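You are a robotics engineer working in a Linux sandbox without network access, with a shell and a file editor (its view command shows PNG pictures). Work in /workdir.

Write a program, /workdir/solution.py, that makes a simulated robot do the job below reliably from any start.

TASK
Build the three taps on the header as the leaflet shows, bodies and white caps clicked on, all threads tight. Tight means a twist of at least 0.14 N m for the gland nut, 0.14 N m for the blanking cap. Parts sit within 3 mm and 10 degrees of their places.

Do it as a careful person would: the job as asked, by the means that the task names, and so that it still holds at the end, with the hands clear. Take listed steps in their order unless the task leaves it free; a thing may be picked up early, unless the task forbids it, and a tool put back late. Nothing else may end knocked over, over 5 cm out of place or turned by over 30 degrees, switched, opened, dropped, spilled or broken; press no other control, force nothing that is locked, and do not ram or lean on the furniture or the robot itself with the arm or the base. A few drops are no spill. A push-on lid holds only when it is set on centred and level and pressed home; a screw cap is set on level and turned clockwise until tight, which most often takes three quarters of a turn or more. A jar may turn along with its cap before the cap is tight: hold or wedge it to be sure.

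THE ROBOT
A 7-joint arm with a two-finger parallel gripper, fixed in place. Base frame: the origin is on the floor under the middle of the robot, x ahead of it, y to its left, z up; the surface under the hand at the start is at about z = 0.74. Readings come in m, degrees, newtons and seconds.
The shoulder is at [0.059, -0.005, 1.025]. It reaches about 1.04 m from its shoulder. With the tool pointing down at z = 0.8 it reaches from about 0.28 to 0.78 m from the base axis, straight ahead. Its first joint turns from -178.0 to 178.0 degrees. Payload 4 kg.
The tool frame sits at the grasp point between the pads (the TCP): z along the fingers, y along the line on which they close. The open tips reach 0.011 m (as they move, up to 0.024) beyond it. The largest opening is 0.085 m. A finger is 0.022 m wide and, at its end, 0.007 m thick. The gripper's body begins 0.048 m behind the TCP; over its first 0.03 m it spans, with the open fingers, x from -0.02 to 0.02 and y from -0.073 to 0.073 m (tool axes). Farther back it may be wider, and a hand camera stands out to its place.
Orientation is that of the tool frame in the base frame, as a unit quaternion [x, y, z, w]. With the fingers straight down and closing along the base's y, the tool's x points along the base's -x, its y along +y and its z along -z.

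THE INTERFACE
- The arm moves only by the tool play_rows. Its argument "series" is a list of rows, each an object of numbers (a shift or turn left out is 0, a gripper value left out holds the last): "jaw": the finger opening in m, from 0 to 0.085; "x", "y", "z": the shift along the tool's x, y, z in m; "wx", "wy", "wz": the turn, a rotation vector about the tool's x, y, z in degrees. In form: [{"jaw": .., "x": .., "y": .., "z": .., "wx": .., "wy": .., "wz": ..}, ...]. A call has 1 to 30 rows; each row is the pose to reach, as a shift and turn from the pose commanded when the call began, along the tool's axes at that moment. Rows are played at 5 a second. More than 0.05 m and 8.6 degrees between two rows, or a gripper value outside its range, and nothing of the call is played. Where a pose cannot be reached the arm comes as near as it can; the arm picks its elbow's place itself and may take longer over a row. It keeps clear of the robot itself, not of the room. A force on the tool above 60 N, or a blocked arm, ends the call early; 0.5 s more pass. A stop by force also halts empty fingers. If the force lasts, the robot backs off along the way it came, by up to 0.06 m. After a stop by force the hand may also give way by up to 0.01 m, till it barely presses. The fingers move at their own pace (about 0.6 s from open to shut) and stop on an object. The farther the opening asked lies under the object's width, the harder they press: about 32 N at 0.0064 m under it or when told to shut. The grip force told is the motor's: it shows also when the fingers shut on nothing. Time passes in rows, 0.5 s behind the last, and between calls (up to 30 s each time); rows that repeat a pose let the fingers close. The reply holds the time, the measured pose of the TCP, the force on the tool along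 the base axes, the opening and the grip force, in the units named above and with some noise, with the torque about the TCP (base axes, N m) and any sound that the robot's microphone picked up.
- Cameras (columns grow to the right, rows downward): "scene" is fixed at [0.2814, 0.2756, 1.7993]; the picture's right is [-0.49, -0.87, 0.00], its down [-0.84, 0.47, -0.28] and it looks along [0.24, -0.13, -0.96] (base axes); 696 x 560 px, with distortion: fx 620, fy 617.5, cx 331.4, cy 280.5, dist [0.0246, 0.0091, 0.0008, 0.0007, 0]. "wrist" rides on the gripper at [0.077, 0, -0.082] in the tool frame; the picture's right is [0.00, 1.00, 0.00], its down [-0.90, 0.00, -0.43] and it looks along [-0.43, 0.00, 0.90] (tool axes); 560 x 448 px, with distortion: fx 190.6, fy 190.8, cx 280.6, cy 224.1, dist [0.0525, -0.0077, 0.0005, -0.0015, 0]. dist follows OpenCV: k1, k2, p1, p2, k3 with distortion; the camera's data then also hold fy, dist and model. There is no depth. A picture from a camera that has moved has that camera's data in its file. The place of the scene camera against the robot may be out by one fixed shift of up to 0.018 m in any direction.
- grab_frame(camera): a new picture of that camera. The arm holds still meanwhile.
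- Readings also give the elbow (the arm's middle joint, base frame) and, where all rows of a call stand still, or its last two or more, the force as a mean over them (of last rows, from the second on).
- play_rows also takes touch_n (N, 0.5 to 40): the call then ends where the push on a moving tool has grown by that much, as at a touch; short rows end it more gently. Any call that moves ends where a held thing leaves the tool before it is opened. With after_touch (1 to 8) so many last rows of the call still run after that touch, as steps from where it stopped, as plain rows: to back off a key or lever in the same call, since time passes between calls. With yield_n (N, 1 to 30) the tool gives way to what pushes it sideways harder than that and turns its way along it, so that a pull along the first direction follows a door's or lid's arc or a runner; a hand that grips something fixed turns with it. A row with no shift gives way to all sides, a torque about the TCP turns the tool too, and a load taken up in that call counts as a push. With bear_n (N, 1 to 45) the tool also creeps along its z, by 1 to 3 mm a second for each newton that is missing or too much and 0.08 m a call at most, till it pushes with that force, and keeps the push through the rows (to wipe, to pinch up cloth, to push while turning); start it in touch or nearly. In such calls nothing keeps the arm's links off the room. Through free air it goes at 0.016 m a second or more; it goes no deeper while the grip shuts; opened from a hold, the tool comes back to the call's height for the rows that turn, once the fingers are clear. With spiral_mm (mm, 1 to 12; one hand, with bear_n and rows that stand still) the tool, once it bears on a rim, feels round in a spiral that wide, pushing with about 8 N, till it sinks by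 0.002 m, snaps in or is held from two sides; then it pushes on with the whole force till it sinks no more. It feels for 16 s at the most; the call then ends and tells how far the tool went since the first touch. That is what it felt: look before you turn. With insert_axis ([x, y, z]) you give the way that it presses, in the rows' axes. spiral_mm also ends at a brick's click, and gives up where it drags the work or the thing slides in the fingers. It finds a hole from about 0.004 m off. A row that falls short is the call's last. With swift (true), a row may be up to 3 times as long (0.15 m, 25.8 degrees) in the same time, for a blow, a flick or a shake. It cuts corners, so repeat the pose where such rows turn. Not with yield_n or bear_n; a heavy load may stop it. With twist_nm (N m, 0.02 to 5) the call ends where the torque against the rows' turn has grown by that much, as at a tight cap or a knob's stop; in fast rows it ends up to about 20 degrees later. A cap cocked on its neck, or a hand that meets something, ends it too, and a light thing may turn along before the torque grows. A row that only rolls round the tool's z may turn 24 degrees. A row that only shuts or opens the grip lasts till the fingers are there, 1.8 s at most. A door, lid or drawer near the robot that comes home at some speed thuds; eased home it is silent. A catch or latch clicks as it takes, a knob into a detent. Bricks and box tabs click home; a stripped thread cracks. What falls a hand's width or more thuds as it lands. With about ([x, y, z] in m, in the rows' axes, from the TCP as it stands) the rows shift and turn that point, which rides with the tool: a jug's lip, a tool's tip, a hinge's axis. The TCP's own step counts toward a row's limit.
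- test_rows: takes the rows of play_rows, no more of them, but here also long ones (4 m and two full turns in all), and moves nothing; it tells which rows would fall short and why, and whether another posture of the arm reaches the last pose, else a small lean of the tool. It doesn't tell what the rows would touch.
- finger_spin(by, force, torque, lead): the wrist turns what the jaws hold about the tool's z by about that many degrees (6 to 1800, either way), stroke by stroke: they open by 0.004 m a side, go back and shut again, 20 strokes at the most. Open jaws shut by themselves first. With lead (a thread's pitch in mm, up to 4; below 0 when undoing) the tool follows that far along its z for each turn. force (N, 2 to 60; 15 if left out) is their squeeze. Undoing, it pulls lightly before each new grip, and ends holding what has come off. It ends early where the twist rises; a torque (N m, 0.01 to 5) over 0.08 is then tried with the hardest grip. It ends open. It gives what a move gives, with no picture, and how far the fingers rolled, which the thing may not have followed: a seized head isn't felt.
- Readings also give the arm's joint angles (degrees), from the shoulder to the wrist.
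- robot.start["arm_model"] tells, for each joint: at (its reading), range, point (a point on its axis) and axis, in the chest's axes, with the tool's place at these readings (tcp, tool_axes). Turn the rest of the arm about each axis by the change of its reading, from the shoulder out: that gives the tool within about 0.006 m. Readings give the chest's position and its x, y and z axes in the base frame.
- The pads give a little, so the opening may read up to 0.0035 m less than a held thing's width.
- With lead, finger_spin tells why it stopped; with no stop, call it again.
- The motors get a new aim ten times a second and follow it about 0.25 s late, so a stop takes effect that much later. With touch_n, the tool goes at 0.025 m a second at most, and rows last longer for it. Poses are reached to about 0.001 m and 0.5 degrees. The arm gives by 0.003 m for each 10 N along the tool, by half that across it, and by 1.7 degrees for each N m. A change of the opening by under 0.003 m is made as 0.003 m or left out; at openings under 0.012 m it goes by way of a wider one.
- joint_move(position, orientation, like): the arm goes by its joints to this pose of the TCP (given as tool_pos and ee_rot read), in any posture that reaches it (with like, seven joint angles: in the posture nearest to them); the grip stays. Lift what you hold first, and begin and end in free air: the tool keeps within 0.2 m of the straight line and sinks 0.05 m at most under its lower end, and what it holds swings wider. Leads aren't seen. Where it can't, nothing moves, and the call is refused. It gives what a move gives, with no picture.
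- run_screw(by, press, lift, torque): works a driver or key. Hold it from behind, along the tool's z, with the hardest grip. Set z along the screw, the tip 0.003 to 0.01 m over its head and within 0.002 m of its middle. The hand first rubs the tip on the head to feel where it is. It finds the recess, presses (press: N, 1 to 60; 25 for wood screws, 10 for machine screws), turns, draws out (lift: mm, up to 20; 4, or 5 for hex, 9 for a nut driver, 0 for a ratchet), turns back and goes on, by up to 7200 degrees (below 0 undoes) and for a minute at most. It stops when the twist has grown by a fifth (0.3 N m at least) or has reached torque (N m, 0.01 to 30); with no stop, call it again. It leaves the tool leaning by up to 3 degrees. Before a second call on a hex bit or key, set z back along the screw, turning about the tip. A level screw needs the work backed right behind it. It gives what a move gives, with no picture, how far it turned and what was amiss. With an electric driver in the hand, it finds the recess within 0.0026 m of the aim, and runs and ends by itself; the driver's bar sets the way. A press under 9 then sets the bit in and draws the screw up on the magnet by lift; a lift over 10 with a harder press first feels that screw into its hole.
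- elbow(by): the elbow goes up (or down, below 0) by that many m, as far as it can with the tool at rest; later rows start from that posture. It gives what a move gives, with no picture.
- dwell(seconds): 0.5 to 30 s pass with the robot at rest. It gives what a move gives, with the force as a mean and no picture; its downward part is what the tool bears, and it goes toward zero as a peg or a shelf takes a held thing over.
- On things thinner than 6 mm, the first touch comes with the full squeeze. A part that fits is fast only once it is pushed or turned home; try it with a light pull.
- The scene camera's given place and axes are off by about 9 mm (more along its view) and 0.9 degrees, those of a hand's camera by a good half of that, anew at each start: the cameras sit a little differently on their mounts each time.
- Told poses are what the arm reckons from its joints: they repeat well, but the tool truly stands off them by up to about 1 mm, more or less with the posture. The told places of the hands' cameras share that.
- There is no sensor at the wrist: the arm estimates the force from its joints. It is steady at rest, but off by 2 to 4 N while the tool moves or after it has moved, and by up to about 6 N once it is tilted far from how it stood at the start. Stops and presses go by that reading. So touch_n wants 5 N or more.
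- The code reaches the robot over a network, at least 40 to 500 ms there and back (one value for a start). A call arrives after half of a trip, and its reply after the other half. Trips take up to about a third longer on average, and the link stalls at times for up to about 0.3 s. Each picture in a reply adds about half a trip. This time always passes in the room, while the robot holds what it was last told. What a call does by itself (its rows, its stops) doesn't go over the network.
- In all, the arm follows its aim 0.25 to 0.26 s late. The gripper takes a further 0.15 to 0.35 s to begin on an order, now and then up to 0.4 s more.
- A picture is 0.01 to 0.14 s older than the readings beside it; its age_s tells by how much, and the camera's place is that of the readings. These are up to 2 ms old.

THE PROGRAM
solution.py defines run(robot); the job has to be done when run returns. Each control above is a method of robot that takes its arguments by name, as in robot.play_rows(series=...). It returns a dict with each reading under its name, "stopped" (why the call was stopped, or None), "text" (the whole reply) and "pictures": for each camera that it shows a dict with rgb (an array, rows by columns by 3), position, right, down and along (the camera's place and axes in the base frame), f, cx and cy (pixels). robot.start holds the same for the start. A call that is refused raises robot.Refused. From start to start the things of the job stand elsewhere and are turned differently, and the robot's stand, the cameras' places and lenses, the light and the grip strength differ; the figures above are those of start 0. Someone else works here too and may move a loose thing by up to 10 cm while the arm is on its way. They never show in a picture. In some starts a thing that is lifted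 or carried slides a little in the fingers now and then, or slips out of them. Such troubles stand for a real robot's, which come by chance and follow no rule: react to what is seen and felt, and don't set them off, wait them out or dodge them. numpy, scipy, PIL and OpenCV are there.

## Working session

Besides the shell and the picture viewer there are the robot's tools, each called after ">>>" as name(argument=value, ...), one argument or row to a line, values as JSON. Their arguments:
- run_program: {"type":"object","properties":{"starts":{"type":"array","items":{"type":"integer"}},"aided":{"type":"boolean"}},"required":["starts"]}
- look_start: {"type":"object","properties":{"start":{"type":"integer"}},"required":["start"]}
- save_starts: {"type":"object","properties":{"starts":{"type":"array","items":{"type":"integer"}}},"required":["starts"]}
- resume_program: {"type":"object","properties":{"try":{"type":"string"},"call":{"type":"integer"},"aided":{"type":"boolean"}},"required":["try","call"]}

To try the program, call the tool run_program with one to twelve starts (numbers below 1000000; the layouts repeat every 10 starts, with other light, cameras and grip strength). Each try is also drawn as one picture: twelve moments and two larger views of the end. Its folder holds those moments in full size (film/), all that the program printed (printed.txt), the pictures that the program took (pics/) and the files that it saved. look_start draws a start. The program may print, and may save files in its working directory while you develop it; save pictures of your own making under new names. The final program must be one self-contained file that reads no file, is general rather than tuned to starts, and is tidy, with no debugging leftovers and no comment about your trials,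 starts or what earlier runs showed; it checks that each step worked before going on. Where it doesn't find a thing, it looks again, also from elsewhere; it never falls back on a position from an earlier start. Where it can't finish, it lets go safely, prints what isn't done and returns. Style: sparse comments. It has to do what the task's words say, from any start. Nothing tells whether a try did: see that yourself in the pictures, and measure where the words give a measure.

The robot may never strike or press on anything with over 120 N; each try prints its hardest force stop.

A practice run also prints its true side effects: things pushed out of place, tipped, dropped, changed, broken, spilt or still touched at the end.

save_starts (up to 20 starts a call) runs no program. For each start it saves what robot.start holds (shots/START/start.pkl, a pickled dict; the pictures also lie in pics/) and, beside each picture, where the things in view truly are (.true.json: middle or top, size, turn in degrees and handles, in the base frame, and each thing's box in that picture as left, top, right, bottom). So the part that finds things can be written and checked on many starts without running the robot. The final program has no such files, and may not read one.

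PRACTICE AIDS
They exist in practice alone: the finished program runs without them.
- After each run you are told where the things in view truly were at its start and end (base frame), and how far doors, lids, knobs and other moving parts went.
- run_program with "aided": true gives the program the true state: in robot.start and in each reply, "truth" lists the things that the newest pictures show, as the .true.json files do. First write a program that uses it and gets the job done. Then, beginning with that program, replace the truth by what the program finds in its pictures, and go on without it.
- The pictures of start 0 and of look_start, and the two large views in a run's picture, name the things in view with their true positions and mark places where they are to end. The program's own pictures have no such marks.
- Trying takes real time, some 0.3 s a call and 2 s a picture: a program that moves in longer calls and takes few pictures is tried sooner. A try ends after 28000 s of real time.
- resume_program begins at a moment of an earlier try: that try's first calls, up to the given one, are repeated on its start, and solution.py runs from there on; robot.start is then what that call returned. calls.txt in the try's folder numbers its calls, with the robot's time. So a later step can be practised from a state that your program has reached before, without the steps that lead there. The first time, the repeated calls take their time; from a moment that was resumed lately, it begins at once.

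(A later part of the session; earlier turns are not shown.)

View /tmp/s123.png

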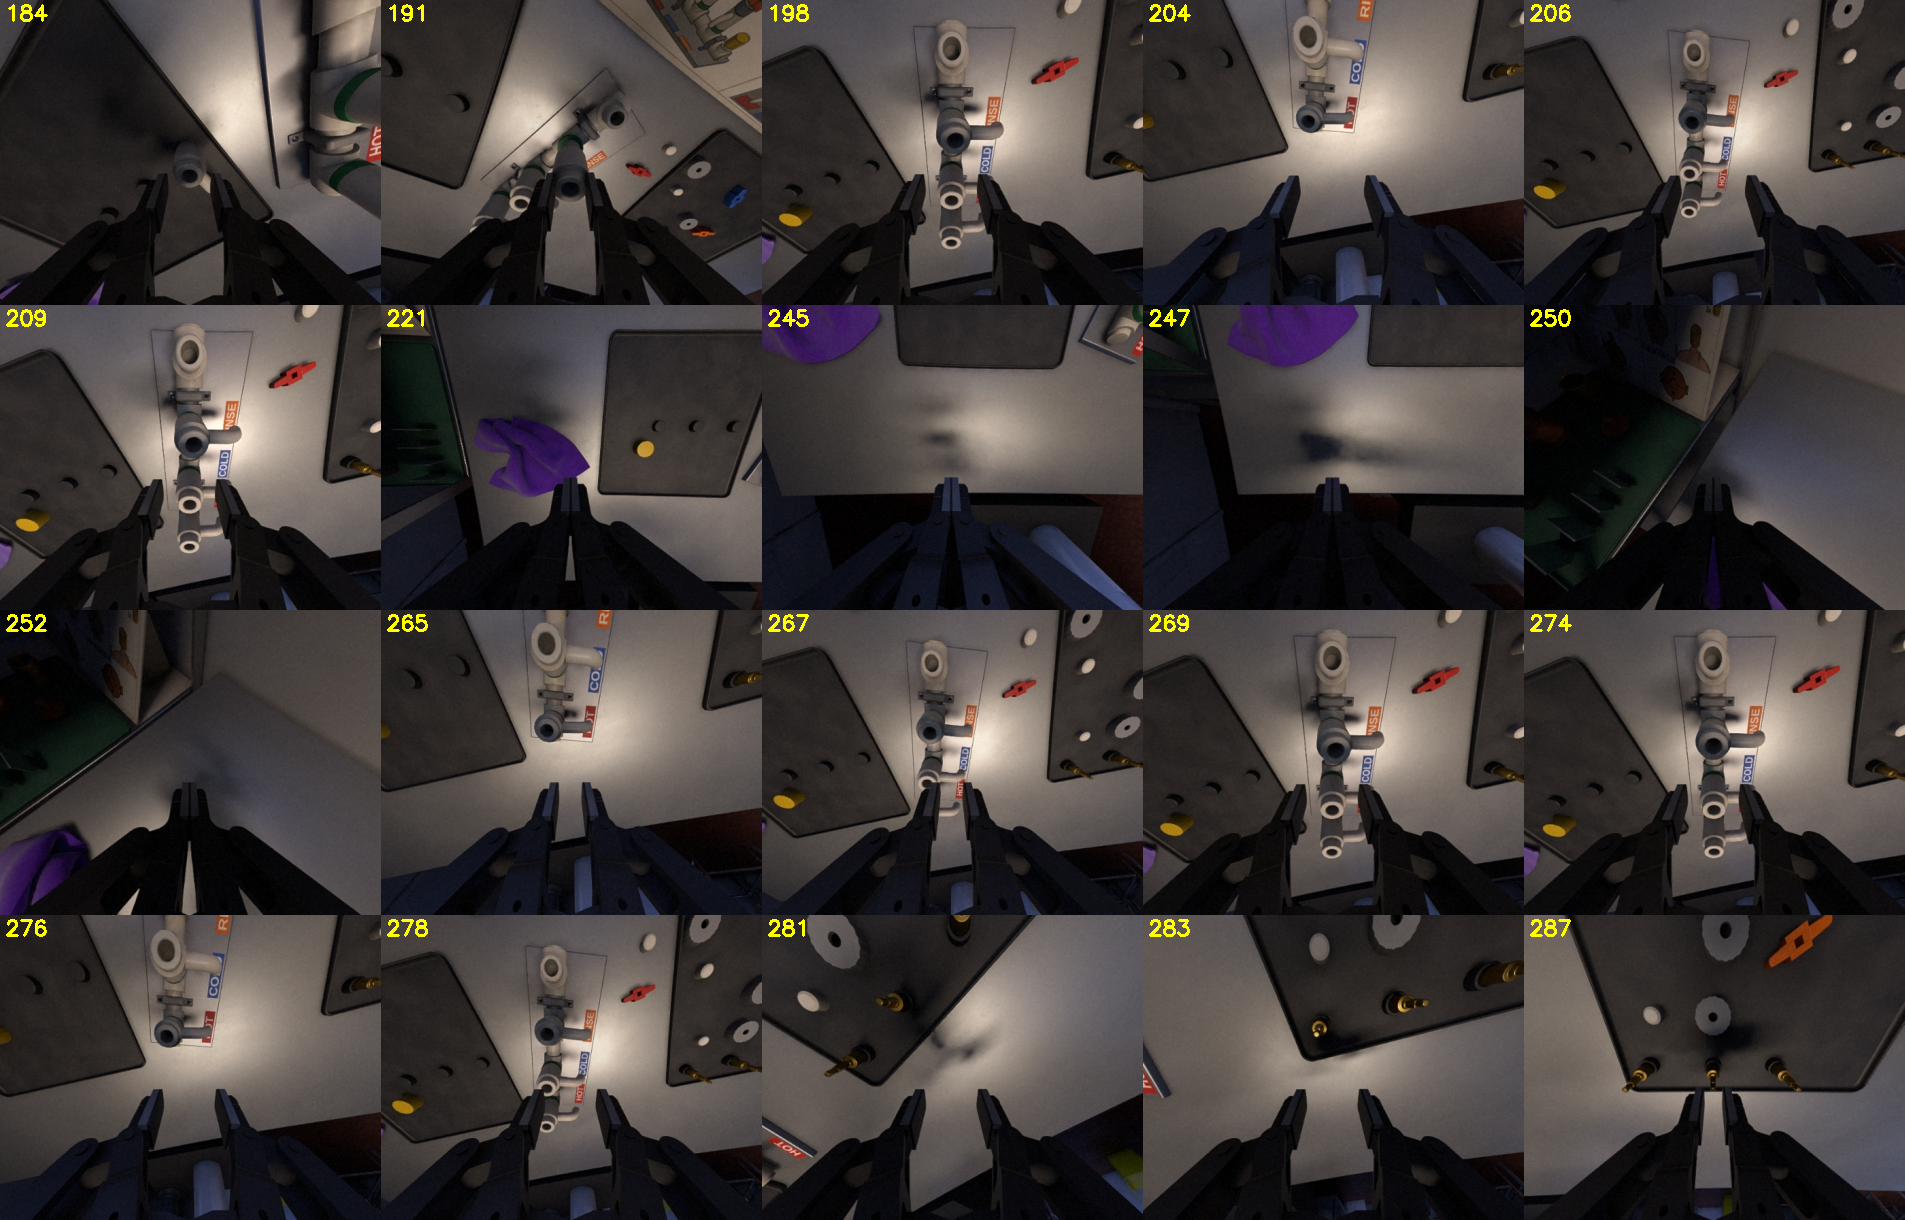

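```bash
cd /workdir && sed -n 1,85p src/c_job.py; sed -n 200,336p src/c_job.py; sed -n 597,810p src/c_job.py
```

```text
from b_arm import *  # DEV
def note(*a, **k): pass  # DEV


# ---------------------------------------------------------------- the job

@dataclass(frozen=True)
class Step:
    kind: Kind
    outlet: int
    seat: float  # height of the part's foot over the outlet's top, when home
    entry: float  # height of the top of what it goes onto
    rest: float  # how far short of home it stops, before it is let go, pushed or turned
    leeway: float  # if it stops more than this earlier, it has caught on an edge
    turn: float = 0

    @property
    def place(self):
        return frame(OUTLETS[self.outlet] + (0, 0, self.seat), self.turn)

    def __str__(self):
        return f"{self.kind.name} on the {('HOT', 'COLD', 'RINSE', 'spare')[self.outlet]} outlet"


TIGHT = 0.14
PITCH = 2
TRAY_FLOOR, PLATE_TOP = 4, 10.5
REGRIP = 4  # the cost of setting a part down to grip it afresh
TAPS = range(3)
BODIES = [Step(BODY, i, -16, 0, 1.5, 8, -90) for i in TAPS]
STEPS = ([Step(SEAL, i, -24, 0, 20, 1) for i in TAPS] + BODIES
         + [Step(SPINDLE, i, 4, 34, 0, 15) for i in TAPS] + [Step(NUT, i, 23, 61, 6, 12) for i in TAPS]
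         + [Step(HANDLES[i], i, 39, 61, 0, 6) for i in TAPS] + [Step(CAP, i, 53, 61, 2, 4.5) for i in TAPS]
         + [Step(BLANK, 3, -16, 0, 6, 6.8)])


@dataclass(eq=False)
class Part:
    kind: Kind
    pose: np.ndarray
    score: float

    @property
    def at(self):
        return moved(self.pose, self.kind.middle)

    def near(self, at, within):
        return norm(self.at[:2] - at[:2]) < within

    @property
    def upright(self):
        return self.pose[2, 2] > 0.999

    @property
    def points(self):
        return moved(self.pose, self.kind.solid.points[::5])


@dataclass
class Grip:
    """A part's pose in the tool's frame, and the opening at which the pads meet it."""
    kind: Kind
    pose: np.ndarray
    width: float
    rest: np.ndarray | None = None  # how a fallen part is to meet the bench when it is set down

    @property
    def by_wall(self):
        return self.kind is SEAL and self.rest is None

    @property
    def wide(self):
        return self.width + (7 if self.by_wall else 10)


def grips(kind):
    """The ways to hold a standing part, as (cost, grip). A seal is taken by its wall."""
    for turn in range(0, 360, 90 if kind in HANDLES or kind is SPINDLE else 10):
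        by_wings = kind in HANDLES and turn % 180 != 0
        for lean in (0, 5, 10, 15, 20, 25, 30, 35, 40, 45, -5, -10, -15):
            for shift in (0, -3, 3, -6, 6) if kind is CAP or kind in HANDLES else (0,):
                sin, cos = np.sin(np.radians(abs(lean))), np.cos(np.radians(lean))
                width = 50 if by_wings else kind.width
                tool = frame(yaw=turn) @ hand((shift, 0, kind.tips + 10 * cos + 11 * sin), 0, lean)
                tool = tool @ frame((0, 12.8 * (kind is SEAL), 10 - tip(width)))
    def look_down(self, at, clear=95, aside=0, unlike=()):
        """A picture of a place from above, or from aside, and then not from the side of these cameras."""
        arm = self.arm
        obstacles = self.obstacles(at)
        sides = [bearing(camera[:2, 3] - at[:2]) for camera in unlike if norm(camera[:2, 3] - at[:2]) > 20]
        options = []
        for heading, lean, more, shift in product(range(0, 360, 15), (0, 15, 30, 45), (0, 40, 85), {aside, -aside}):
            pose = hand((0, 0, TABLE + clear + more), heading, lean)
            camera = (pose @ arm.mount)[:3, 3]
            back = (camera[2] - TABLE) * np.tan(np.radians(max(lean - 10, 0)))
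            eye = moved(frame(at, heading), (-back, shift, 0))[:2]
            pose[:2, 3] = eye - camera[:2]
            cost = arm.effort(pose) + abs(arm.roll(pose) - arm.roll(arm.aim)) / 200 + lean / 30 + more / 40
            alike = sum(max(70 - abs(wrap(bearing(eye - at[:2]) - side)), 0) for side in sides)
            options.append((cost + alike / 15, pose))
        self.travel(cheapest(options, lambda pose: crowding(pose, arm.opening, obstacles, 15))[1])
        return arm.look()

    # ------------------------------------------------------------ finding things

    def sweep(self, x=595):
        views = []
        for y in np.linspace(-430, 430, 6) * (1 if self.arm.aim[1, 3] < 0 else -1):
            self.travel(hand((x, y, TABLE + 225), 0, 12), jaw=0)
            views.append(self.arm.look())
        return views

    def seek_header(self, views):
        score, header = find_header(views)
        if score < 0.4:
            views += self.sweep(450)
            score, header = find_header(views)
        if score < 0.2:
            raise Trouble('the header is nowhere to be seen')
        return header

    def survey(self):
        """Finds the header, calibrates the camera on it, and finds the parts."""
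        self.stand_back()
        views = self.sweep()
        self.header = header = self.seek_header(views)
        middle = moved(header, (34, -20, -20))
        azimuth = self.arm.azimuth(middle)
        close = []
        for roll, lean, side in ((0, 30, 0), (0, -15, 0), (100, 0, 25), (125, 0, 0), (40, 0, 0), (-45, 0, 0),
                                 (-100, 0, -25), (-125, 0, 0), (-90, -25, 0), (-90, 30, 0)):
            pose = hand((0, 0, header[2, 3] + 55), azimuth + roll, lean, side)
            camera = pose @ self.arm.mount
            sight = 0.7 * unit(camera[:3, :3] @ (0, -0.25, 1)) + (0, 0, -0.3)
            pose[:2, 3] = (middle - camera[:3, 3] - sight * (middle[2] - camera[2, 3]) / sight[2])[:2]
            self.travel(pose)
            close.append(self.arm.look())
        self.header = calibrate(close + views, header, self.arm.mount)
        note('calibrated', job=self, views=close + views)
        if mean_support(close, HEADER, self.header) < 0.4:
            raise Trouble('the header could not be measured')
        self.take_stock(views)

    def measure_header(self):
        """Finds the header anew, in case it has been shifted; the pictures taken of it."""
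        for attempt in range(3):
            if attempt:
                header = self.seek_header(self.sweep())
                self.header = raised(header, self.header[2, 3] - header[2, 3])
            views = [self.look_down(moved(self.header, at), 190) for at in ((-40, -25, 0), (110, -25, 0))]
            header = fit(views, self.built, self.header, (5, 5, 0.01, 0.01, 0.01, 3), (5, 3, 2, 1.5, 1.5))
            note('header', job=self, header=header, views=views)
            if mean_support(views, self.built, header) > 0.3:
                self.header = header
                return views
        raise Trouble('the header is nowhere to be seen')

    def header_stands(self, view, step):
        header = fit([view], self.built, self.header, (3, 3, 0.01, 0.01, 0.01, 1))
        shift = moved(header, OUTLETS[step.outlet]) - moved(self.header, OUTLETS[step.outlet])
        note('stands', job=self, view=view, header=header, shift=shift)
        return mean_support([view], self.built, header) > 0.25 and norm(shift) < 2

    def floors(self, at):
        on_plate = (abs(moved(inv(self.header), at)[:2] - (34, -15)) < (145, 60)).all()
        return self.header[2, 3] - OUTLET_HEIGHT + np.array([PLATE_TOP] if on_plate else [0, TRAY_FLOOR])

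    def wanted(self):
        return Counter(step.kind for step in STEPS if step not in self.done)

    def take_stock(self, views):
        """Lists the loose parts, and adds pictures from elsewhere if any are missing."""
        self.list_parts(views)
        if self.wanted() - Counter(part.kind for part in self.loose):
            views += self.sweep(450) + self.sweep(310)
            self.list_parts(views)

    def list_parts(self, views):
        self.loose = []
        for kind in [BODY, SEAL, BLANK, *HANDLES, SPINDLE, NUT, CAP]:
            if self.wanted()[kind]:
                self.loose += self.credible(views, kind, find(views, kind, self.floors))
        note('stock', job=self)

    def credible(self, views, kind, found, but=None):
        """The finds that look right, and are not where the header or a likelier part is."""
        parts = []
        for score, pose in found:
            part = Part(kind, pose, score * whiteness(views, kind, pose))
            rivals = parts + [other for other in self.loose
                              if other is not but and (other.kind.hue is not None or other.score > 0.7 * part.score)]
            taken = np.vstack([self.structure()] + [other.points for other in rivals])
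            if (part.score > least_likeness(kind) and norm(taken[:, :2] - part.at[:2], axis=1).min() > 6.5
                    and not any(other.near(part.at, 12) for other in rivals)):
                parts.append(part)
        return parts

    def trust(self, part):
        return part.score - 0.15 * sum(part.near(at, 10) for at in self.doubted)

    def sight(self, kind):
        """A loose part of this kind, and a new picture of it from above."""
        parts = [part for part in self.loose if part.kind is kind and part.upright]
        if not parts:
            raise Trouble(f'no {kind.name} is to be seen')
        part = max(parts, key=self.trust)
        at = part.at
        self.doubted.append(at)
        for aside in (50 * (kind is SPINDLE), 85):  # glare can hide it from straight above
            view = self.look_down(at, aside=aside)
            found = [settle([view], kind, part.pose, self.floors), locate([view], kind, at, self.floors),
                     *find([view], kind, self.floors, (at - 40, at + 40), 2)]
            note('sight', kind=kind, found=found)
            for score, pose in sorted(found, key=lambda one: -one[0]):
                if score > least_likeness(kind) and part.near(pose[:, 3], 15):
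                    part.pose = pose
                    return part, view
        raise Trouble(f'the {kind.name} is no longer there')

    # ------------------------------------------------------------ handling

    def placing(self, step, grip, obstacles):
    def press(self, step, opening, start, force):
        """Pushes the part down with the fingertips."""
        arm = self.arm
        home = self.over(step, step.kind.height, opening)
        arm.move(raised(home, start + 4), jaw=opening)
        arm.feel(raised(home, -1 - 0.8 * force), force, pace=1.5 if force > 7 else 3)
        note('click', arm=arm, short=arm.pose[2, 3] - home[2, 3])
        arm.move(raised(home, start + 12), pace=8)

    def close_on(self, tool, width):
        arm = self.arm
        arm.move(raised(tool, 25), jaw=width + 10)
        if not arm.descend(tool):
            raise Trouble('something is in the way of the fingers')
        arm.jaw(width - 9)
        if abs(arm.opening - width) > 3:
            raise Trouble('the fingers missed it')

    def unhook(self, step, offset):
        """Lifts off a seal that hangs askew on the rim of its outlet; False if the fingers find no hold."""
        pose = self.header @ step.place @ offset
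        wall = moved(pose, ring(15.5, 4))
        at = np.r_[wall[wall[:, 2].argmax(), :2], self.header[2, 3] + 1 + tip(SEAL.width)]
        inwards = bearing(pose[:2, 3] - at[:2])
        tool = min((hand(at, inwards + turn) for turn in (-90, 90)), key=self.arm.effort)
        try:
            self.close_on(tool, SEAL.width)
        except Trouble:
            self.release()
            return False
        level = frame(at, inwards) @ frame((12.8, 0, -tip(SEAL.width) - 1))
        self.grip = Grip(SEAL, inv(tool) @ level, SEAL.width)
        self.let_go()
        return True

    def straighten(self, step, gap, turn):
        arm, kind = self.arm, step.kind
        tools = [self.over(step, gap + kind.tips, kind.width) @ frame(yaw=yaw)
                 for yaw in range(0, 360, 180 if kind in HANDLES else 30)]
        tool = min(tools, key=lambda tool: abs(arm.roll(tool) + turn / 2))
        self.close_on(tool @ frame(yaw=-turn), kind.width)
        arm.move(tool)
        self.release()

    def reseat(self, step, gap):
        """Turns a body that has come off its catch straight by its nut, or else clicks it back on."""
        self.travel(self.over(step, 32, 45) @ frame((-35, 0, 0)), jaw=45)
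        home = self.header @ BODIES[step.outlet].place
        pose = best_turn([self.arm.look()], BODY.solid, raised(home, 1), range(-180, 180))
        turn = bearing((inv(home) @ pose)[:, 0])
        note('reseat', turn=turn)
        if abs(turn) > 5:
            return self.straighten(step, gap, turn)
        tool = self.over(step, -2.5, NUT.width)  # with a fingertip on the root of the spout
        self.close_on(tool, NUT.width)
        self.arm.feel(raised(tool, -17), 38, pace=1.5)
        self.arm.move(raised(tool, -1))
        self.release()

    def screw(self, step, gap):
        """Runs the part down its thread stroke by stroke, until it has proved tight three times running."""
        arm, kind = self.arm, step.kind
        top = self.over(step, gap + kind.tips + 1, kind.width)[:3, 3]
        first, stroke = (arm.azimuth(top) + 120, 240) if kind is NUT else (self.heading(step) + 40, 80)
        self.close_on(hand(top, first), kind.width)
        turned = proofs = 0
        stiff = False

        def sunk(turn):
            return min(PITCH * turn / 360, max(gap, 0) + 0.5)

        while PITCH * turned / 360 < gap + 6:
            if kind is NUT and arm.catch == 'pop':
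                raise Trouble('the body has come off its catch')
            if stiff or proofs:
                twist = self.try_twist()
            else:
                twist = None
                poses = [arm.aim @ frame((0, 0, sunk(turned + turn) - sunk(turned)), turn)
                         for turn in range(8, stroke + 1, 8)]
                stiff = arm.play(poses, twist_nm=0.3) or PITCH * (turned + stroke) / 360 > gap + 1
                note('stroke', arm=arm, stiff=stiff)
            back = max((first - bearing(arm.aim[:, 0]) + 20) % 360 - 20, 1)
            turned += back
            if twist is not None:
                arm.jaw(kind.width + 9)
                note('slack', arm=arm)
                stiff, proofs = False, (proofs + 1) * (twist - arm.reply['moment'][2] > 2.2 * TIGHT)
                if proofs == 3:
                    self.tight = True
                    return arm.lift(32)
            poses = [arm.aim @ frame(yaw=-turn) for turn in np.linspace(0, back, int(back / 23) + 2)]
            arm.play(poses + [hand(top - (0, 0, sunk(turned)), first)] * 4,
                     [(0, kind.width + 9), (len(poses) + 2, kind.width - 9)])
        raise Trouble('it does not get tight')

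    def try_twist(self):
        """Turns on by degrees; the greatest twist felt, in N m."""
        twists = []
        while len(twists) < 11 and max(twists, default=0) < 0.5:
            self.arm.play([self.arm.aim @ frame(yaw=turn) for turn in (2, 4, 4)])
            twists.append(self.arm.reply['moment'][2])
        note('twists', twists=twists)
        return max(twists)

    def secure(self, step, capped=False):
        """Pushes or screws a part home; False if it is not on its outlet."""
        kind = step.kind
        for attempt in range(5):
            offset = self.inspect(step)
            if offset is None:
                return False
            gap, turn, tilt = offset[2, 3], bearing(offset[:, 0]), np.degrees(np.arcsin(norm(offset[:2, 2])))
            askew = gap > (15 if attempt < 3 else 2.5) and tilt > (10 if attempt else 21)
            if kind is SEAL and askew and self.unhook(step, offset):
                return False
            if kind is SEAL and gap > 2.5:
                self.press(step, 29.5, 24, 7)
            elif kind.period > 90 and abs(turn) > 5:
                self.straighten(step, gap, turn)
            elif kind in (BODY, CAP) and self.arm.catch != 'snap':
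                self.press(step, 0, max(gap + 2, 4), min(28 + 6 * attempt, 40))
            elif kind is NUT and self.arm.catch == 'pop':
                self.reseat(step, gap)
            elif kind in (NUT, BLANK) and (gap > 2 or not self.tight):
                self.screw(step, gap)
            elif gap > (5 if kind is SPINDLE else 2.5) and not capped:
                self.press(step, 14 * (kind in HANDLES), max(gap + 2, 8), 8)
            else:
                return True
        raise Trouble('it does not go home')

    # ------------------------------------------------------------ the whole job

    def complete(self, step):
        offered, self.tight, self.arm.catch = False, False, None
        for attempt in range(12):
            try:
                if attempt:
                    known = [part for part in self.loose if part.upright and self.trust(part) == part.score]
                    self.let_go()
                    self.stand_back()
                    views = self.measure_header()
                    if offered and self.secure(step):
                        return
                    views += self.sweep()
                    self.take_stock(views)
                    self.recover(step.kind, views, known)
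                self.pick(step)
                if self.placing(step, self.grip, self.neighbours(step))[0] > REGRIP:
                    self.set_down()
                    self.pick(step)
                offered = True
                self.offer(step, wary=attempt % 3 < 2)
                if self.secure(step):
                    return
                raise Trouble('it is not on the outlet')
            except Trouble as trouble:
                print(f'{step}: {trouble}')
                note('trouble', job=self)
        if step.kind is NUT and self.arm.catch == 'pop':
            self.done.remove(BODIES[step.outlet])
        raise Trouble(f'the {step} could not be fitted')

    def work(self):
        try:
            self.survey()
        except Trouble as trouble:
            print(f'Looking again: {trouble}')
            self.arm.mount = MOUNT.copy()
            self.survey()
        for step in STEPS:
            note('step', step=step, arm=self.arm)
            self.building = self.built.joined(step.kind.solid, step.place)
            self.complete(step)
            self.done.append(step)
            self.built = self.building
            if step.outlet == 2:
                self.measure_header()
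        for step in STEPS:
            if step.kind in HANDLES:  # the handles alone can still be turned by a touch
                self.done.remove(step)
                if self.secure(step, capped=True):
                    self.done.append(step)

    def withdraw(self):
        for _ in range(2):
            with suppress(Trouble):
                if self.grip or self.arm.reply['grasp_force'] > 0.7:
                    self.let_go()
        with suppress(Trouble):
            if self.holding():
                self.arm.descend(raised(self.arm.aim, TABLE + 15 - self.arm.aim[2, 3]))
                self.release()
        self.stand_back()


def run(robot):
    job = Job(robot)
    try:
        job.work()
    except Exception as trouble:
        print(f'Stopped: {trouble}')
    job.withdraw()
    undone = [str(step) for step in STEPS if step not in job.done]
    print('Not done: ' + '; '.join(undone) if undone else 'The three taps are built and the spare outlet is capped.')
```

```bash
cd /workdir && cat src/a_vision.py | head -c 29000
```

```text
"""Builds the three taps on the header. Lengths are in mm and angles in degrees."""
from collections import Counter
from contextlib import suppress
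from dataclasses import dataclass
from functools import cached_property
from itertools import islice, product

import cv2
import numpy as np
from numpy.linalg import inv, norm
from scipy.spatial.transform import Rotation

TABLE = 740.0
BENCH = np.array([[200.0, -700.0], [880.0, 740.0]])


class Trouble(Exception):
    """A step did not work, and may be tried again."""


# ---------------------------------------------------------------- geometry

def frame(at=(0, 0, 0), yaw=0.0, pitch=0.0, roll=0.0):
    pose = np.eye(4)
    pose[:3, :3] = Rotation.from_euler('ZYX', [yaw, pitch, roll], degrees=True).as_matrix()
    pose[:3, 3] = at
    return pose


def hand(at, heading, lean=0.0, side=0.0):
    """Fingers down, camera towards the heading; with a lean the fingers point that way too."""
    return frame(at, heading, -lean, 180 + side)


def nudge(six):
    pose = frame(six[:3])
    pose[:3, :3] = Rotation.from_rotvec(six[3:], degrees=True).as_matrix()
    return pose


def raised(pose, by):
    return frame((0, 0, by)) @ pose


def moved(pose, points):
    return np.asarray(points, float) @ pose[:3, :3].T + pose[:3, 3]


def unit(v):
    return v / (norm(v, axis=-1, keepdims=True) + 1e-12)


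def bearing(v):
    return np.degrees(np.arctan2(v[1], v[0]))


def wrap(angle, period=360):
    return (angle + period / 2) % period - period / 2


def ring(radius, z, n=32):
    a = np.arange(n) * 2 * np.pi / n
    return np.c_[radius * np.cos(a), radius * np.sin(a), np.full(n, z)]


def oblong(x, y, z):
    return np.array([[-x, -y, z], [x, -y, z], [x, y, z], [-x, y, z]], float)


def drum(radius, low, high):
    return ring(radius, low), ring(radius, high)


def rod(radius, a, b):
    way = np.subtract(b, a)
    pose = frame(a, pitch=bearing(way[[2, 0]]))
    return tuple(moved(pose, loop) for loop in drum(radius, 0, norm(way)))


class Solid:
    """Convex blocks, each between two anticlockwise loops, flat marks on them, and pipes whose ends are no edges."""

    def __init__(self, blocks, marks=(), pipes=()):
        self.blocks, self.marks, self.pipes = list(blocks), list(marks), list(pipes)
        self.planes, edges = [], []
        for index, (low, high) in enumerate(self.blocks + self.pipes):
            side = unit(np.cross(np.roll(low, -1, 0) - low, high - low))
            under, over = -self.normal(low), self.normal(high)
            normals = np.vstack([side, under, over])
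            self.planes.append((normals, (normals * np.vstack([low, low[0], high[0]])).sum(1)))
            edges += zip(low, high, side, np.roll(side, 1, 0))
            if index < len(self.blocks):
                edges += zip(low, np.roll(low, -1, 0), side, [under] * len(low))
                edges += zip(high, np.roll(high, -1, 0), side, [over] * len(low))
        for loop in self.marks:
            up = [self.normal(loop)] * len(loop)
            edges += zip(loop, np.roll(loop, -1, 0), up, up)
        samples = []
        for a, b, left, right in edges:
            n = max(1, round(norm(b - a) / 1.5))
            samples += [(a + (b - a) * (i + 0.5) / n, unit(b - a), left, right) for i in range(n)]
        self.points, self.tangents, self.left, self.right = np.array(samples).transpose(1, 0, 2)
        bend = (self.left * self.right).sum(1)
        self.smooth = (bend > 0.6) & (bend < 0.9999)

    @staticmethod
    def normal(loop):
        return unit(np.cross(loop, np.roll(loop, -1, 0)).sum(0))

    def joined(self, other, pose):
        pairs = (self.blocks, other.blocks), (self.marks, other.marks), (self.pipes, other.pipes)
        return Solid(*(own + [moved(pose, piece) for piece in new] for own, new in pairs))

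    def hides(self, points, eye):
        hidden = np.zeros(len(points), bool)
        for normals, offsets in self.planes:
            rate = (eye - points) @ normals.T + 1e-9
            meet = (offsets - 0.1 - points @ normals.T) / rate
            hidden |= np.where(rate < 0, meet, 0).max(1, initial=0) < np.where(rate > 0, meet, 1).min(1)
        return hidden

    def outline(self, eye):
        """The edge points that show from the eye, and their tangents."""
        left = ((eye - self.points) * self.left).sum(1) > 0
        right = ((eye - self.points) * self.right).sum(1) > 0
        shown = np.flatnonzero(np.where(self.smooth, left != right, left | right))
        shown = shown[~self.hides(self.points[shown], eye)]
        return self.points[shown], self.tangents[shown]


# ---------------------------------------------------------------- the parts

@dataclass(frozen=True, eq=False)
class Kind:
    name: str
    solid: Solid
    height: float
    width: float  # where it is gripped
    tips: float  # height of the fingertips over its foot
    period: float  # turn after which it looks the same; 0 if round
    hue: float | None
    rings: tuple  # radii of the round edges of its top
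    skin: np.ndarray  # points that show its colour
    falls: tuple = ((-90, 0), (180, 0))  # pitch and spin of the other ways that it can lie

    @property
    def middle(self):
        return np.array([0, 0, self.height / 2])

    @cached_property
    def stances(self):
        """The ways that it rests on a floor, upright first. The others are righted by tipping them towards x."""
        return [np.eye(4)] + [self.grounded(frame(pitch=pitch) @ frame(yaw=spin)) for pitch, spin in self.falls]

    def grounded(self, pose):
        x, y, _ = moved(pose, self.middle)
        return frame((-x, -y, -moved(pose, self.solid.points)[:, 2].min())) @ pose

    def stance(self, pose):
        return max(self.stances, key=lambda stance: stance[2, :3] @ pose[2, :3])


def bore(radius):
    return ring(radius, 0)[::-1]


def handle_kind(colour, hue):
    wing = [(8.5, -4.6), (22.5, -3.2), (24.3, -2.2), (25, 0), (24.3, 2.2), (22.5, 3.2), (8.5, 4.6)]
    wings = np.c_[np.vstack([wing, np.negative(wing)]), np.zeros(14)]
    solid = Solid([(oblong(8.5, 8.5, 0), oblong(8.5, 8.5, 14)), (wings, wings + (0, 0, 13.5))],
                  [oblong(3.1, 3.1, 14), oblong(3.1, 3.1, 0)[::-1], oblong(8.5, 4.5, 0)[::-1]])
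    skin = np.array([(s * x, 0, 13) for s in (-1, 1) for x in range(6, 23, 2)])
    return Kind(colour + ' handle', solid, 14, 17, 3, 180, hue, (), skin, ((-90, 90), (180, 90)))


SEAL = Kind('seal', Solid([drum(18, 0, 8)], [ring(12.9, 8), bore(12.9)]),
            8, 11, 4, 0, 142, (18, 12.9), ring(15.5, 7), ((-90, 0),))
SPOUT = [(0, 0, 28), (40, 0, 28.5), (46.5, 0, 25.5), (52.5, 0, 10)]
BODY = Kind('body', Solid([drum(17.5, 0, 37.5), drum(12.9, 37.5, 50)], [ring(7.6, 50), bore(13)],
                          [rod(7.5, a, b) for a, b in zip(SPOUT, SPOUT[1:])]),
            50, 27, 39, 360, None, (12.9, 7.6), ring(10.4, 50), ((-90, -101), (-90, 0), (-90, 101), (153, 0)))
STEM = [drum(3.1, 30, 47), drum(2.5, 47, 57)]
SPINDLE = Kind('spindle', Solid([drum(6.9, 0, 30)], [], STEM), 57, 5.5, 34.5, 90, 42, (),
               np.vstack([ring(5.5, 28, 8), [(0, 0, z) for z in range(18, 55, 2)]]), ((-90, 0),))
SOCKETED = Solid([], [ring(6.9, 30)], [drum(6.9, 13, 30), *STEM])
NUT = Kind('gland nut', Solid([drum(18.2, 0, 16)], [ring(4.4, 16), bore(14.2)]),
           16, 36, 3, 0, None, (18.2, 4.4), ring(11, 16))
BEVELLED = [drum(8.5, 0, 12.3), (ring(8.5, 12.3), ring(6.5, 14))]
CAP = Kind('white cap', Solid(BEVELLED, [bore(3.4)]), 14, 17, 3, 0, None, (8.4,), ring(4, 14))
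TOPPLED = Solid([(ring(8.5, 0), ring(6.8, 14))], [bore(3.4), bore(8.5), ring(6.8, 14)], BEVELLED)
BLANK = Kind('blanking cap', Solid([drum(17.7, 0, 22)], [bore(13.3)]), 22, 35.5, 10, 0, 44, (17.7,), ring(11, 22))
HANDLES = [handle_kind('red', 0), handle_kind('blue', 222), handle_kind('orange', 22)]

OUTLETS = np.array([(x, 0, 0) for x in (-76, 0, 76, 144)], float)
OUTLET_HEIGHT = 70
LABELS = OUTLETS[:3] + (0, -62, -59.5)
HEADER = Solid([tuple(loop + at for loop in drum(12.5, -24, -1)) for at in OUTLETS],
               [ring(7.75, 0) + at for at in OUTLETS] + [oblong(27.75, 8.8, 0) + at for at in LABELS])
MAIN_PIPE = moved(frame((0, 0, -43), pitch=90), np.vstack([ring(18, x, 12) for x in range(-95, 164, 6)]))


# ---------------------------------------------------------------- seeing

def tip(opening):
    """How far the fingertips stand beyond the TCP."""
    return 11 + 57.15 * (np.sqrt(1 - (opening / 114.3 - 0.103) ** 2) - 0.767)


class View:
    """A picture of the wrist camera, with the tool pose that it was taken at."""

    def __init__(self, picture, tool, opening, mount):
        rgb = cv2.GaussianBlur(picture['rgb'].astype(np.float32), (0, 0), 0.6)
        lit = rgb[rgb.sum(2) >= np.median(rgb.sum(2))] + 1
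        self.rgb = rgb / np.median(lit / lit.mean(1, keepdims=True), 0)
        self.focal = np.array([picture['f'], picture.get('fy', picture['f'])])
        self.centre = np.array([picture['cx'], picture['cy']])
        self.dist = picture.get('dist', np.zeros(5))
        self.tool, self.opening, self.mount = tool, opening, mount
        self.mask = self.masked_for = None

    @property
    def camera(self):
        return self.tool @ self.mount

    def pixels(self, points, camera=None):
        local = moved(inv(self.camera if camera is None else camera), points)
        x, y = (local[..., i] / np.maximum(local[..., 2], 1) for i in (0, 1))
        k1, k2, p1, p2, k3 = self.dist
        r2 = np.minimum(x * x + y * y, 5)
        gain = 1 + r2 * (k1 + r2 * (k2 + r2 * k3)) + 2 * p1 * y.clip(-3, 3) + 2 * p2 * x.clip(-3, 3)
        return np.stack([x * gain + p2 * r2, y * gain + p1 * r2], -1) * self.focal + self.centre

    @staticmethod
    def sample(image, uv, how=cv2.INTER_LINEAR):
        flat = uv.astype(np.float32).reshape(len(uv), -1, 2)
        return cv2.remap(image, flat, None, how).reshape(uv.shape[:-1] + image.shape[2:])

    def clear(self):
        """1 where the gripper does not hide the room."""
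        if not np.array_equal(self.masked_for, self.mount):
            self.mask, self.masked_for = self.draw_mask(), self.mount.copy()
        return self.mask

    def draw_mask(self):
        y, z = self.opening / 2, tip(self.opening)
        pieces = ([(11.5, y - 0.5, z + 0.5), (11.5, y + 8, z + 0.5), (11.5, y - 0.5, z - 39), (11, y + 20, z - 39),
                   (9, y + 15, z - 5)],
                  [(20, y + 2, z - 38), (20, y + 14, z - 38), (14, y + 32, z - 44), (20, 3, -75), (20, 73, -70)],
                  [(20, -1, -46), (20, 80, -46), (60, -1, -70), (60, 80, -70)])
        mask = np.zeros(self.rgb.shape[:2], np.float32)
        mask[4:-4, 4:-4] = 1
        for piece in pieces:
            for side in (-1, 1):
                corners = np.vstack([np.multiply(piece, (s, side, 1)) for s in (-1, 1)])
                cv2.fillConvexPoly(mask, cv2.convexHull(np.int32(self.pixels(corners, self.mount).round())), 0)
        return mask

    @cached_property
    def grain(self):
        return float(np.median(norm(self.rgb[:240, 2:] - self.rgb[:240, :-2], axis=2))) / 2

    @cached_property
    def white(self):
        return np.percentile(self.rgb, 90)

    @cached_property
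    def edges(self):
        return edge_field(self.rgb, self.grain)

    def outline(self, solid, pose):
        """Edge points of the solid in its own frame, their pixels, and the edges' normals there."""
        points, tangents = solid.outline(moved(inv(pose), self.camera[:3, 3]))
        uv = self.pixels(moved(pose, points))
        along = unit(self.pixels(moved(pose, points + 0.1 * tangents)) - uv)
        shown = self.sample(self.clear(), uv) > 0.99
        return points[shown], uv[shown], along[shown, ::-1] * (-1, 1)

    def nearest_edges(self, uv, across, reach):
        steps = np.arange(-reach - 1, reach + 1.01, 0.25)
        line = uv[:, None] + across[:, None] * steps[:, None]
        along = across[:, None, ::-1] * (-1, 1)
        profile = sum(self.sample(self.rgb, line + k * along, cv2.INTER_CUBIC) for k in (-1, 0, 1)) / 3
        slope = norm(profile[:, 4:] - profile[:, :-4], axis=2)
        before, here, after, steps = slope[:, :-2], slope[:, 1:-1], slope[:, 2:], steps[3:-3]
        merit = here * (here >= before) * (here > after) * np.exp(-0.5 * (steps / reach) ** 2)
        best = np.arange(len(uv)), merit.argmax(1)
        fine = 0.125 * (before - after)[best] / np.minimum((before + after - 2 * here)[best], -1e-6)
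        weight = np.clip((merit[best] / self.grain - 1.5) / 5, 0, 1)
        return uv + across * (steps[best[1]] + fine.clip(-0.25, 0.25))[:, None], weight


def edge_field(rgb, grain):
    """Edge direction as a doubled angle, with a length near 1 on any edge that is clear of the grain."""
    gy, gx = np.gradient(rgb, axis=(0, 1))
    xx, yy, xy = (gx * gx).sum(2), (gy * gy).sum(2), (gx * gy).sum(2)
    power = xx + yy
    scale = (power + cv2.dilate(power, np.ones((3, 3)))) / 2 + (2 * grain + 0.02 * rgb.mean(2)) ** 2
    return np.dstack([xx - yy, 2 * xy]) / scale[..., None]


def hue_of(rgb):
    r, g, b = np.moveaxis(rgb, -1, 0)
    return np.degrees(np.arctan2(np.sqrt(3) * (g - b), 2 * r - g - b))


def colour_match(rgb, hue):
    vivid = np.clip((np.ptp(rgb, axis=-1) / (rgb.max(-1) + 20) - 0.15) / 0.2, 0, 1)
    if hue is None:
        return 1 - vivid ** 2
    return vivid * np.exp(-(wrap(hue_of(rgb) - hue) / (12 if hue < 60 else 28)) ** 4)


def support(view, solid, pose):
    """How well the picture's edges bear out the solid at this pose, and on how many points."""
    _, uv, across = view.outline(solid, pose)
    if len(uv) < 10:
        return 0.0, 0
    doubled = np.c_[across[:, 0] ** 2 - across[:, 1] ** 2, 2 * across.prod(1)]
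    return float((view.sample(view.edges, uv) * doubled).sum(1).mean()), len(uv)


def mean_support(views, solid, pose):
    values, counts = np.array([support(view, solid, pose) for view in views]).T
    return values @ counts / (counts.sum() + 1)


def adjust(matches, pose, slack, scale, about=None, mount_slack=None, x=None):
    """Robust least squares for a pose, and for the camera's mount if that has slack."""
    about = pose if about is None else about
    rest = inv(about) @ pose
    slack = np.r_[slack, [] if mount_slack is None else mount_slack]
    x = np.zeros(len(slack)) if x is None else x
    weights = np.concatenate([match[4] for match in matches])

    def misses(x):
        placed = about @ nudge(x[:6]) @ rest
        shift = nudge(x[6:]) if len(x) > 6 else np.eye(4)
        return np.concatenate([((view.pixels(moved(placed, points), view.camera @ shift) - uv) * across).sum(1)
                               for view, points, uv, across, _ in matches])

    miss = misses(x)
    slopes = np.array([(misses(x + step) - miss) / 0.001 for step in 0.001 * np.eye(len(x))])
    for _ in range(6):
        weighted = slopes * weights / (1 + (miss / scale) ** 2)
        x = x - np.linalg.solve(weighted @ slopes.T + np.diag(slack ** -2.0), weighted @ miss + x / slack ** 2)
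        miss = misses(x)
    return x


def edge_matches(views, solid, pose, reach):
    matches = []
    for view in views:
        points, uv, across = view.outline(solid, pose)
        if len(uv):
            found, weight = view.nearest_edges(uv, across, reach)
            matches.append((view, points, found, across, weight))
    return matches


def fit(views, solid, pose, slack, reaches=(4, 2.5, 1.5, 1.5), about=None):
    """Draws the solid onto the edges in the views; slack is its freedom along and about the axes of `about`."""
    about = pose if about is None else about
    x, fitted = None, pose
    for reach in reaches:
        matches = edge_matches(views, solid, fitted, reach)
        if matches:
            x = adjust(matches, pose, slack, reach / 3, about, x=x)
            fitted = about @ nudge(x) @ inv(about) @ pose
    return fitted


def plane(low, high, z, step):
    x, y = np.meshgrid(np.arange(low[0], high[0], step), np.arange(low[1], high[1], step))
    return np.dstack([x, y, np.full(x.shape, z)])


def overlay(views, points, measure, margin):
    """Mean of measure(rgb, view) on a level grid over the views, the steep ones counting most."""
    total, weights = 0, 1e-3
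    for view in views:
        uv = view.pixels(points)
        weight = cv2.erode(view.sample(view.clear(), uv), np.ones((margin, margin)))
        if weight.any():
            weight = weight * unit(view.camera[:3, 3] - points)[..., 2] ** 4
            total, weights = total + weight * measure(view.sample(view.rgb, uv), view), weights + weight
    return np.float32(total / weights + np.zeros(points.shape[:2]))


def ring_response(rgb, grain, radii):
    n = int(max(radii)) + 2
    y, x = np.mgrid[-n:n + 1, -n:n + 1]
    r2 = x * x + y * y + 1e-6
    bands = [np.exp(-((np.sqrt(r2) - radius) / 0.7) ** 2) for radius in radii]
    band = np.mean([b / b.sum() for b in bands], 0)
    field = edge_field(rgb, grain)
    return (cv2.filter2D(field[..., 0], -1, band * (x * x - y * y) / r2)
            + cv2.filter2D(field[..., 1], -1, band * 2 * x * y / r2))


def peaks(response, spacing, count):
    rows, columns = np.nonzero((response == cv2.dilate(response, np.ones((spacing, spacing)))) & (response > 0.1))
    order = np.argsort(-response[rows, columns])[:count]
    return rows[order], columns[order]


def find_header(views):
    """A rough pose from the three labels and the four bores, and how well they match."""
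    step = 2
    tops, plate = (plane(*BENCH, TABLE + OUTLET_HEIGHT + z, step) for z in (0, LABELS[0, 2]))
    bores = overlay(views, tops, lambda rgb, view: cv2.dilate(
        ring_response(rgb, view.grain, (7.75 / step, 12.5 / step)), np.ones((7, 7))), 21)
    clues = [(cv2.blur(bores, (5, 5)), at) for at in OUTLETS]
    for kind, at in zip(HANDLES, LABELS):
        clues.append((cv2.blur(overlay(views, plate, lambda rgb, _: colour_match(rgb, kind.hue), 21), (9, 9)), at))
    best = 0, np.eye(4)
    for yaw in range(-180, 180, 2):
        turn = frame(yaw=yaw)
        score = sum(np.roll(clue, -np.int32((moved(turn, at) / step).round())[1::-1], (0, 1)) for clue, at in clues)
        if score.max() / len(clues) > best[0]:
            best = score.max() / len(clues), frame(tops.reshape(-1, 3)[score.argmax()], yaw)
    return best


def landmark_matches(views, header):
    """The bores and labels, each sought on its own near where it should show."""
    patch = plane((-55, -40), (56, 41), 0, 1)
    radius = norm(patch[26:-26, 41:-41], axis=2)
    mouth = np.float32((radius < 12) - 1.8 * (radius < 7.75))
    label = np.pad(np.ones((17, 55), np.float32), 6)
    marks = [(at, mouth, None) for at in OUTLETS] + [(at, label, kind.hue) for at, kind in zip(LABELS, HANDLES)]
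    matches = []
    for view in views:
        clear = view.clear()
        for at, template, hue in marks:
            uv = view.pixels(moved(header, patch + at))
            rgb = view.sample(view.rgb, uv)
            image = rgb.mean(2) if hue is None else colour_match(rgb, hue)
            score = cv2.matchTemplate(np.float32(image), template, cv2.TM_CCOEFF_NORMED)
            _, top, _, (column, row) = cv2.minMaxLoc(score)
            rows, columns = template.shape
            if top > 0.6 and view.sample(clear, uv[row:row + rows, column:column + columns]).min() > 0:
                found = uv[row + rows // 2, column + columns // 2]
                matches.append((view, np.array([at, at]), found, np.eye(2), np.ones(2)))
    return matches


def calibrate(views, header, mount):
    """Finds the header and corrects the camera's mount, which all views share, in place."""
    for reach in (12, 6, 3, 2, 1.5, 1.5, 1.5):
        matches = landmark_matches(views, header) if reach > 3 else edge_matches(views, HEADER, header, reach)
        if len(matches) < 3:
            raise Trouble('the header does not show')
        x = adjust(matches, header, (20, 20, 2, 0.001, 0.001, 5), reach / 3, mount_slack=(8, 8, 8, 1, 1, 1))
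        header, mount[:] = header @ nudge(x[:6]), mount @ nudge(x[6:])
    return header


def skin_colours(views, kind, pose):
    for view in views:
        uv = view.pixels(moved(pose, kind.skin))
        shown = view.sample(view.clear(), uv) > 0.99
        if shown.mean() > 0.5:
            yield view, view.sample(view.rgb, uv[shown])


def likeness(views, kind, pose, solid=None):
    """0 to 1: how much the views look like this part at this pose, by its edges and its colour."""
    tints = [colour_match(rgb, kind.hue).mean() for _, rgb in skin_colours(views, kind, pose)]
    return mean_support(views, solid or standing(kind), pose) * min(1, 1.5 * np.mean(tints or 0))


def whiteness(views, kind, pose):
    """0 to 1 for a white cap, which is told from the trays' pegs by its shade; 1 for other parts."""
    if kind is not CAP:
        return 1
    upright = frame(moved(pose, kind.middle) - kind.middle)
    shades = [rgb.mean() / view.white for view, rgb in skin_colours(views, kind, upright)]
    return min(1, np.mean(shades or 0) / 0.9) ** 2


def standing(kind):
    return SOCKETED if kind is SPINDLE else kind.solid


def lying(kind, pose):
    return TOPPLED if kind is CAP and abs(pose[2, 2]) < 0.5 else kind.solid


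def evidence(views, solid, pose, par=0.1):
    """Grows with every edge point that is borne out better than par."""
    values, counts = np.array([support(view, solid, pose) for view in views]).T
    return (values - par) @ counts


def best_turn(views, solid, pose, turns):
    return max((pose @ frame(yaw=turn) for turn in turns), key=lambda turned: evidence(views, solid, turned))


def settle(views, kind, pose, floors):
    """Fits a part that stands at one of the heights floors(place); its likeness and pose."""
    slack = 3, 3, 0.01, 0.01, 0.01, 5 if kind.period > 90 else 0.01
    shifts = [np.zeros(3), *ring(3, 0, 6)] if kind is SPINDLE else [np.zeros(3)]
    poses = [fit(views, standing(kind), frame(shift) @ raised(pose, floor - pose[2, 3]), slack)
             for floor in floors(pose[:3, 3]) for shift in shifts]
    pose = max(poses, key=lambda pose: np.mean([support(view, standing(kind), pose)[0] for view in views]))
    return likeness(views, kind, pose), pose


def nearest_views(views, solid, pose):
    """Of many views, the three nearest that show the solid; of a few, all that do."""
    views = sorted(views, key=lambda view: norm((view.camera - pose)[:3, 3]))
    return list(islice((view for view in views if support(view, solid, pose)[1]), 3 if len(views) > 5 else None))


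def locate(views, kind, at, floors):
    """The likeness and pose of a part that stands within a few mm of this place."""
    solid, at = standing(kind), np.r_[at[:2], floors(at).mean()]
    views = nearest_views(views, solid, frame(at))
    if not views:
        return 0.0, frame(at)
    pose, slack = frame(at), (5, 5, 2, 0.01, 0.01)
    if kind in HANDLES:
        starts = [fit(views, solid, frame(at, yaw), (*slack, 20)) for yaw in range(0, 180, 15)]
        pose = max(starts, key=lambda start: mean_support(views, solid, start))
    if kind is BODY:
        pose = fit(views, solid, pose, (*slack, 0.01))
        if mean_support(views, solid, pose) > 0.15:
            pose = best_turn(views, solid, pose, range(0, 360, 3))
    return settle(views, kind, pose, floors)


def find(views, kind, floors, area=BENCH, count=8):
    """Standing parts of a kind, as (likeness, pose), the best first."""
    step = 1.25
    top = kind.skin[:, 2].mean()
    points = plane(*area, TABLE + 2 + top, step)

    def measure(rgb, view):
        if not kind.rings:
            return cv2.GaussianBlur(colour_match(rgb, kind.hue), (0, 0), (9 if kind in HANDLES else 4) / step)
        tint = cv2.GaussianBlur(colour_match(rgb, kind.hue), (0, 0), 0.7 * kind.rings[0] / step)
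        tint = np.minimum(5 * tint, 1) if kind.hue else tint
        return tint * ring_response(rgb, view.grain, np.divide(kind.rings, step))

    places = points[peaks(overlay(views, points, measure, 15), 15, count)] - (0, 0, top)
    found = []
    for score, pose in sorted((locate(views, kind, at, floors) for at in places), key=lambda found: -found[0]):
        if all(norm(pose[:2, 3] - other[:2, 3]) > 15 for _, other in found):
            found.append((score, pose))
    return found


def silhouette(solid, pose, step):
    """The edge field of the solid as seen from above the origin."""
    points, tangents = solid.outline(moved(inv(pose), (0, 0, 250)))
    cells = np.int32((moved(pose, points)[:, 1::-1] / step).round())
    n = abs(cells).max() + 3
    x, y = pose[:2, :3] @ tangents.T
    field = np.zeros((2 * n + 1, 2 * n + 1, 2), np.float32)
    np.add.at(field, tuple((cells + n).T), np.c_[y * y - x * x, -2 * x * y] / len(points))
    return cv2.GaussianBlur(field, (0, 0), 0.7)


def guesses(views, kind, stance, floors, area, count):
    """The poses in this stance whose outline matches the views best."""
    step = 1.25
    points = plane(*area, TABLE + 4 + moved(stance, kind.middle)[2], step)

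    def measure(rgb, view):
        tint = cv2.dilate(colour_match(rgb, kind.hue), np.ones((5, 5)))
        return np.moveaxis(edge_field(rgb, view.grain), 2, 0) * tint

    field = np.dstack(overlay(views, points, measure, 5) * np.ones((2, 1, 1), np.float32))
    best, yaws = np.zeros((2, *field.shape[:2]), np.float32)
    for yaw in range(0, 360, 10 if kind.period or abs(stance[2, 2]) < 0.5 else 360):
        pattern = silhouette(kind.solid, frame(yaw=yaw) @ stance, step)
        response = sum(cv2.filter2D(field[..., i], -1, pattern[..., i], borderType=cv2.BORDER_CONSTANT) for i in (0, 1))
        best, yaws = np.maximum(best, response), np.where(response > best, yaw, yaws)
    found = peaks(best, 15, count)
    return [frame((*at[:2], floors(at).max()), yaw) @ stance for at, yaw in zip(points[found], yaws[found])]


def fit_askew(views, kind, pose, trials):
    """The best free fit from the pose, shifted and turned in these ways about the upper end of its axis."""
    solid, crown = lying(kind, pose), frame(moved(pose, kind.middle * (1 + pose[2, 2])))
    poses = [fit(views, solid, crown @ nudge(trial) @ inv(crown) @ pose, (4, 4, 4, 3, 3, 5),
                 (4, 4, 2.5, 1.5, 1.5), crown) for trial in trials]
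    return max(((evidence(views, solid, pose, 0.25), pose) for pose in poses), key=lambda one: one[0])


def search(views, kind, floors, area, count):
    """Parts of a kind that lie in any way, also askew, as (likeness, pose), the best borne out first."""
    found = []
    jolts = np.diag([0, 0, 5, 15, 15, 0])[1:5]
    for stance in kind.stances:
        on_side = abs(stance[2, 2]) < 0.5
        turns = range(0, 360, 45 if kind is (CAP if on_side else BODY) else 180 if on_side else 360)
        fits = []
        for guess in guesses(views, kind, stance, floors, area, count):
            if near := nearest_views(views, kind.solid, guess):
                fits += [(*fit_askew(near, kind, guess, [(0, 0, 0, 0, 0, turn)]), near) for turn in turns]
        fits.sort(key=lambda one: -one[0])
        for rank, (merit, pose, near) in enumerate(fits):
            for _ in range(2 * (rank < 2)):
                merit, pose = fit_askew(near, kind, pose, [*jolts, *-jolts[1:]])
            if kind.period <= 90 and abs(pose[2, 2]) < 0.8:  # its turn about its own axis does not show
                pose = pose @ frame(yaw=bearing(pose[2]))
            sunk = floors(moved(pose, kind.middle)).min() - moved(pose - stance, kind.middle)[2]
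            if sunk < 2.5 + kind.height / 10:
                found.append((merit, likeness(near, kind, pose, lying(kind, pose)), pose))
    return [(score, pose) for _, score, pose in sorted(found, key=lambda one: -one[0])]
```

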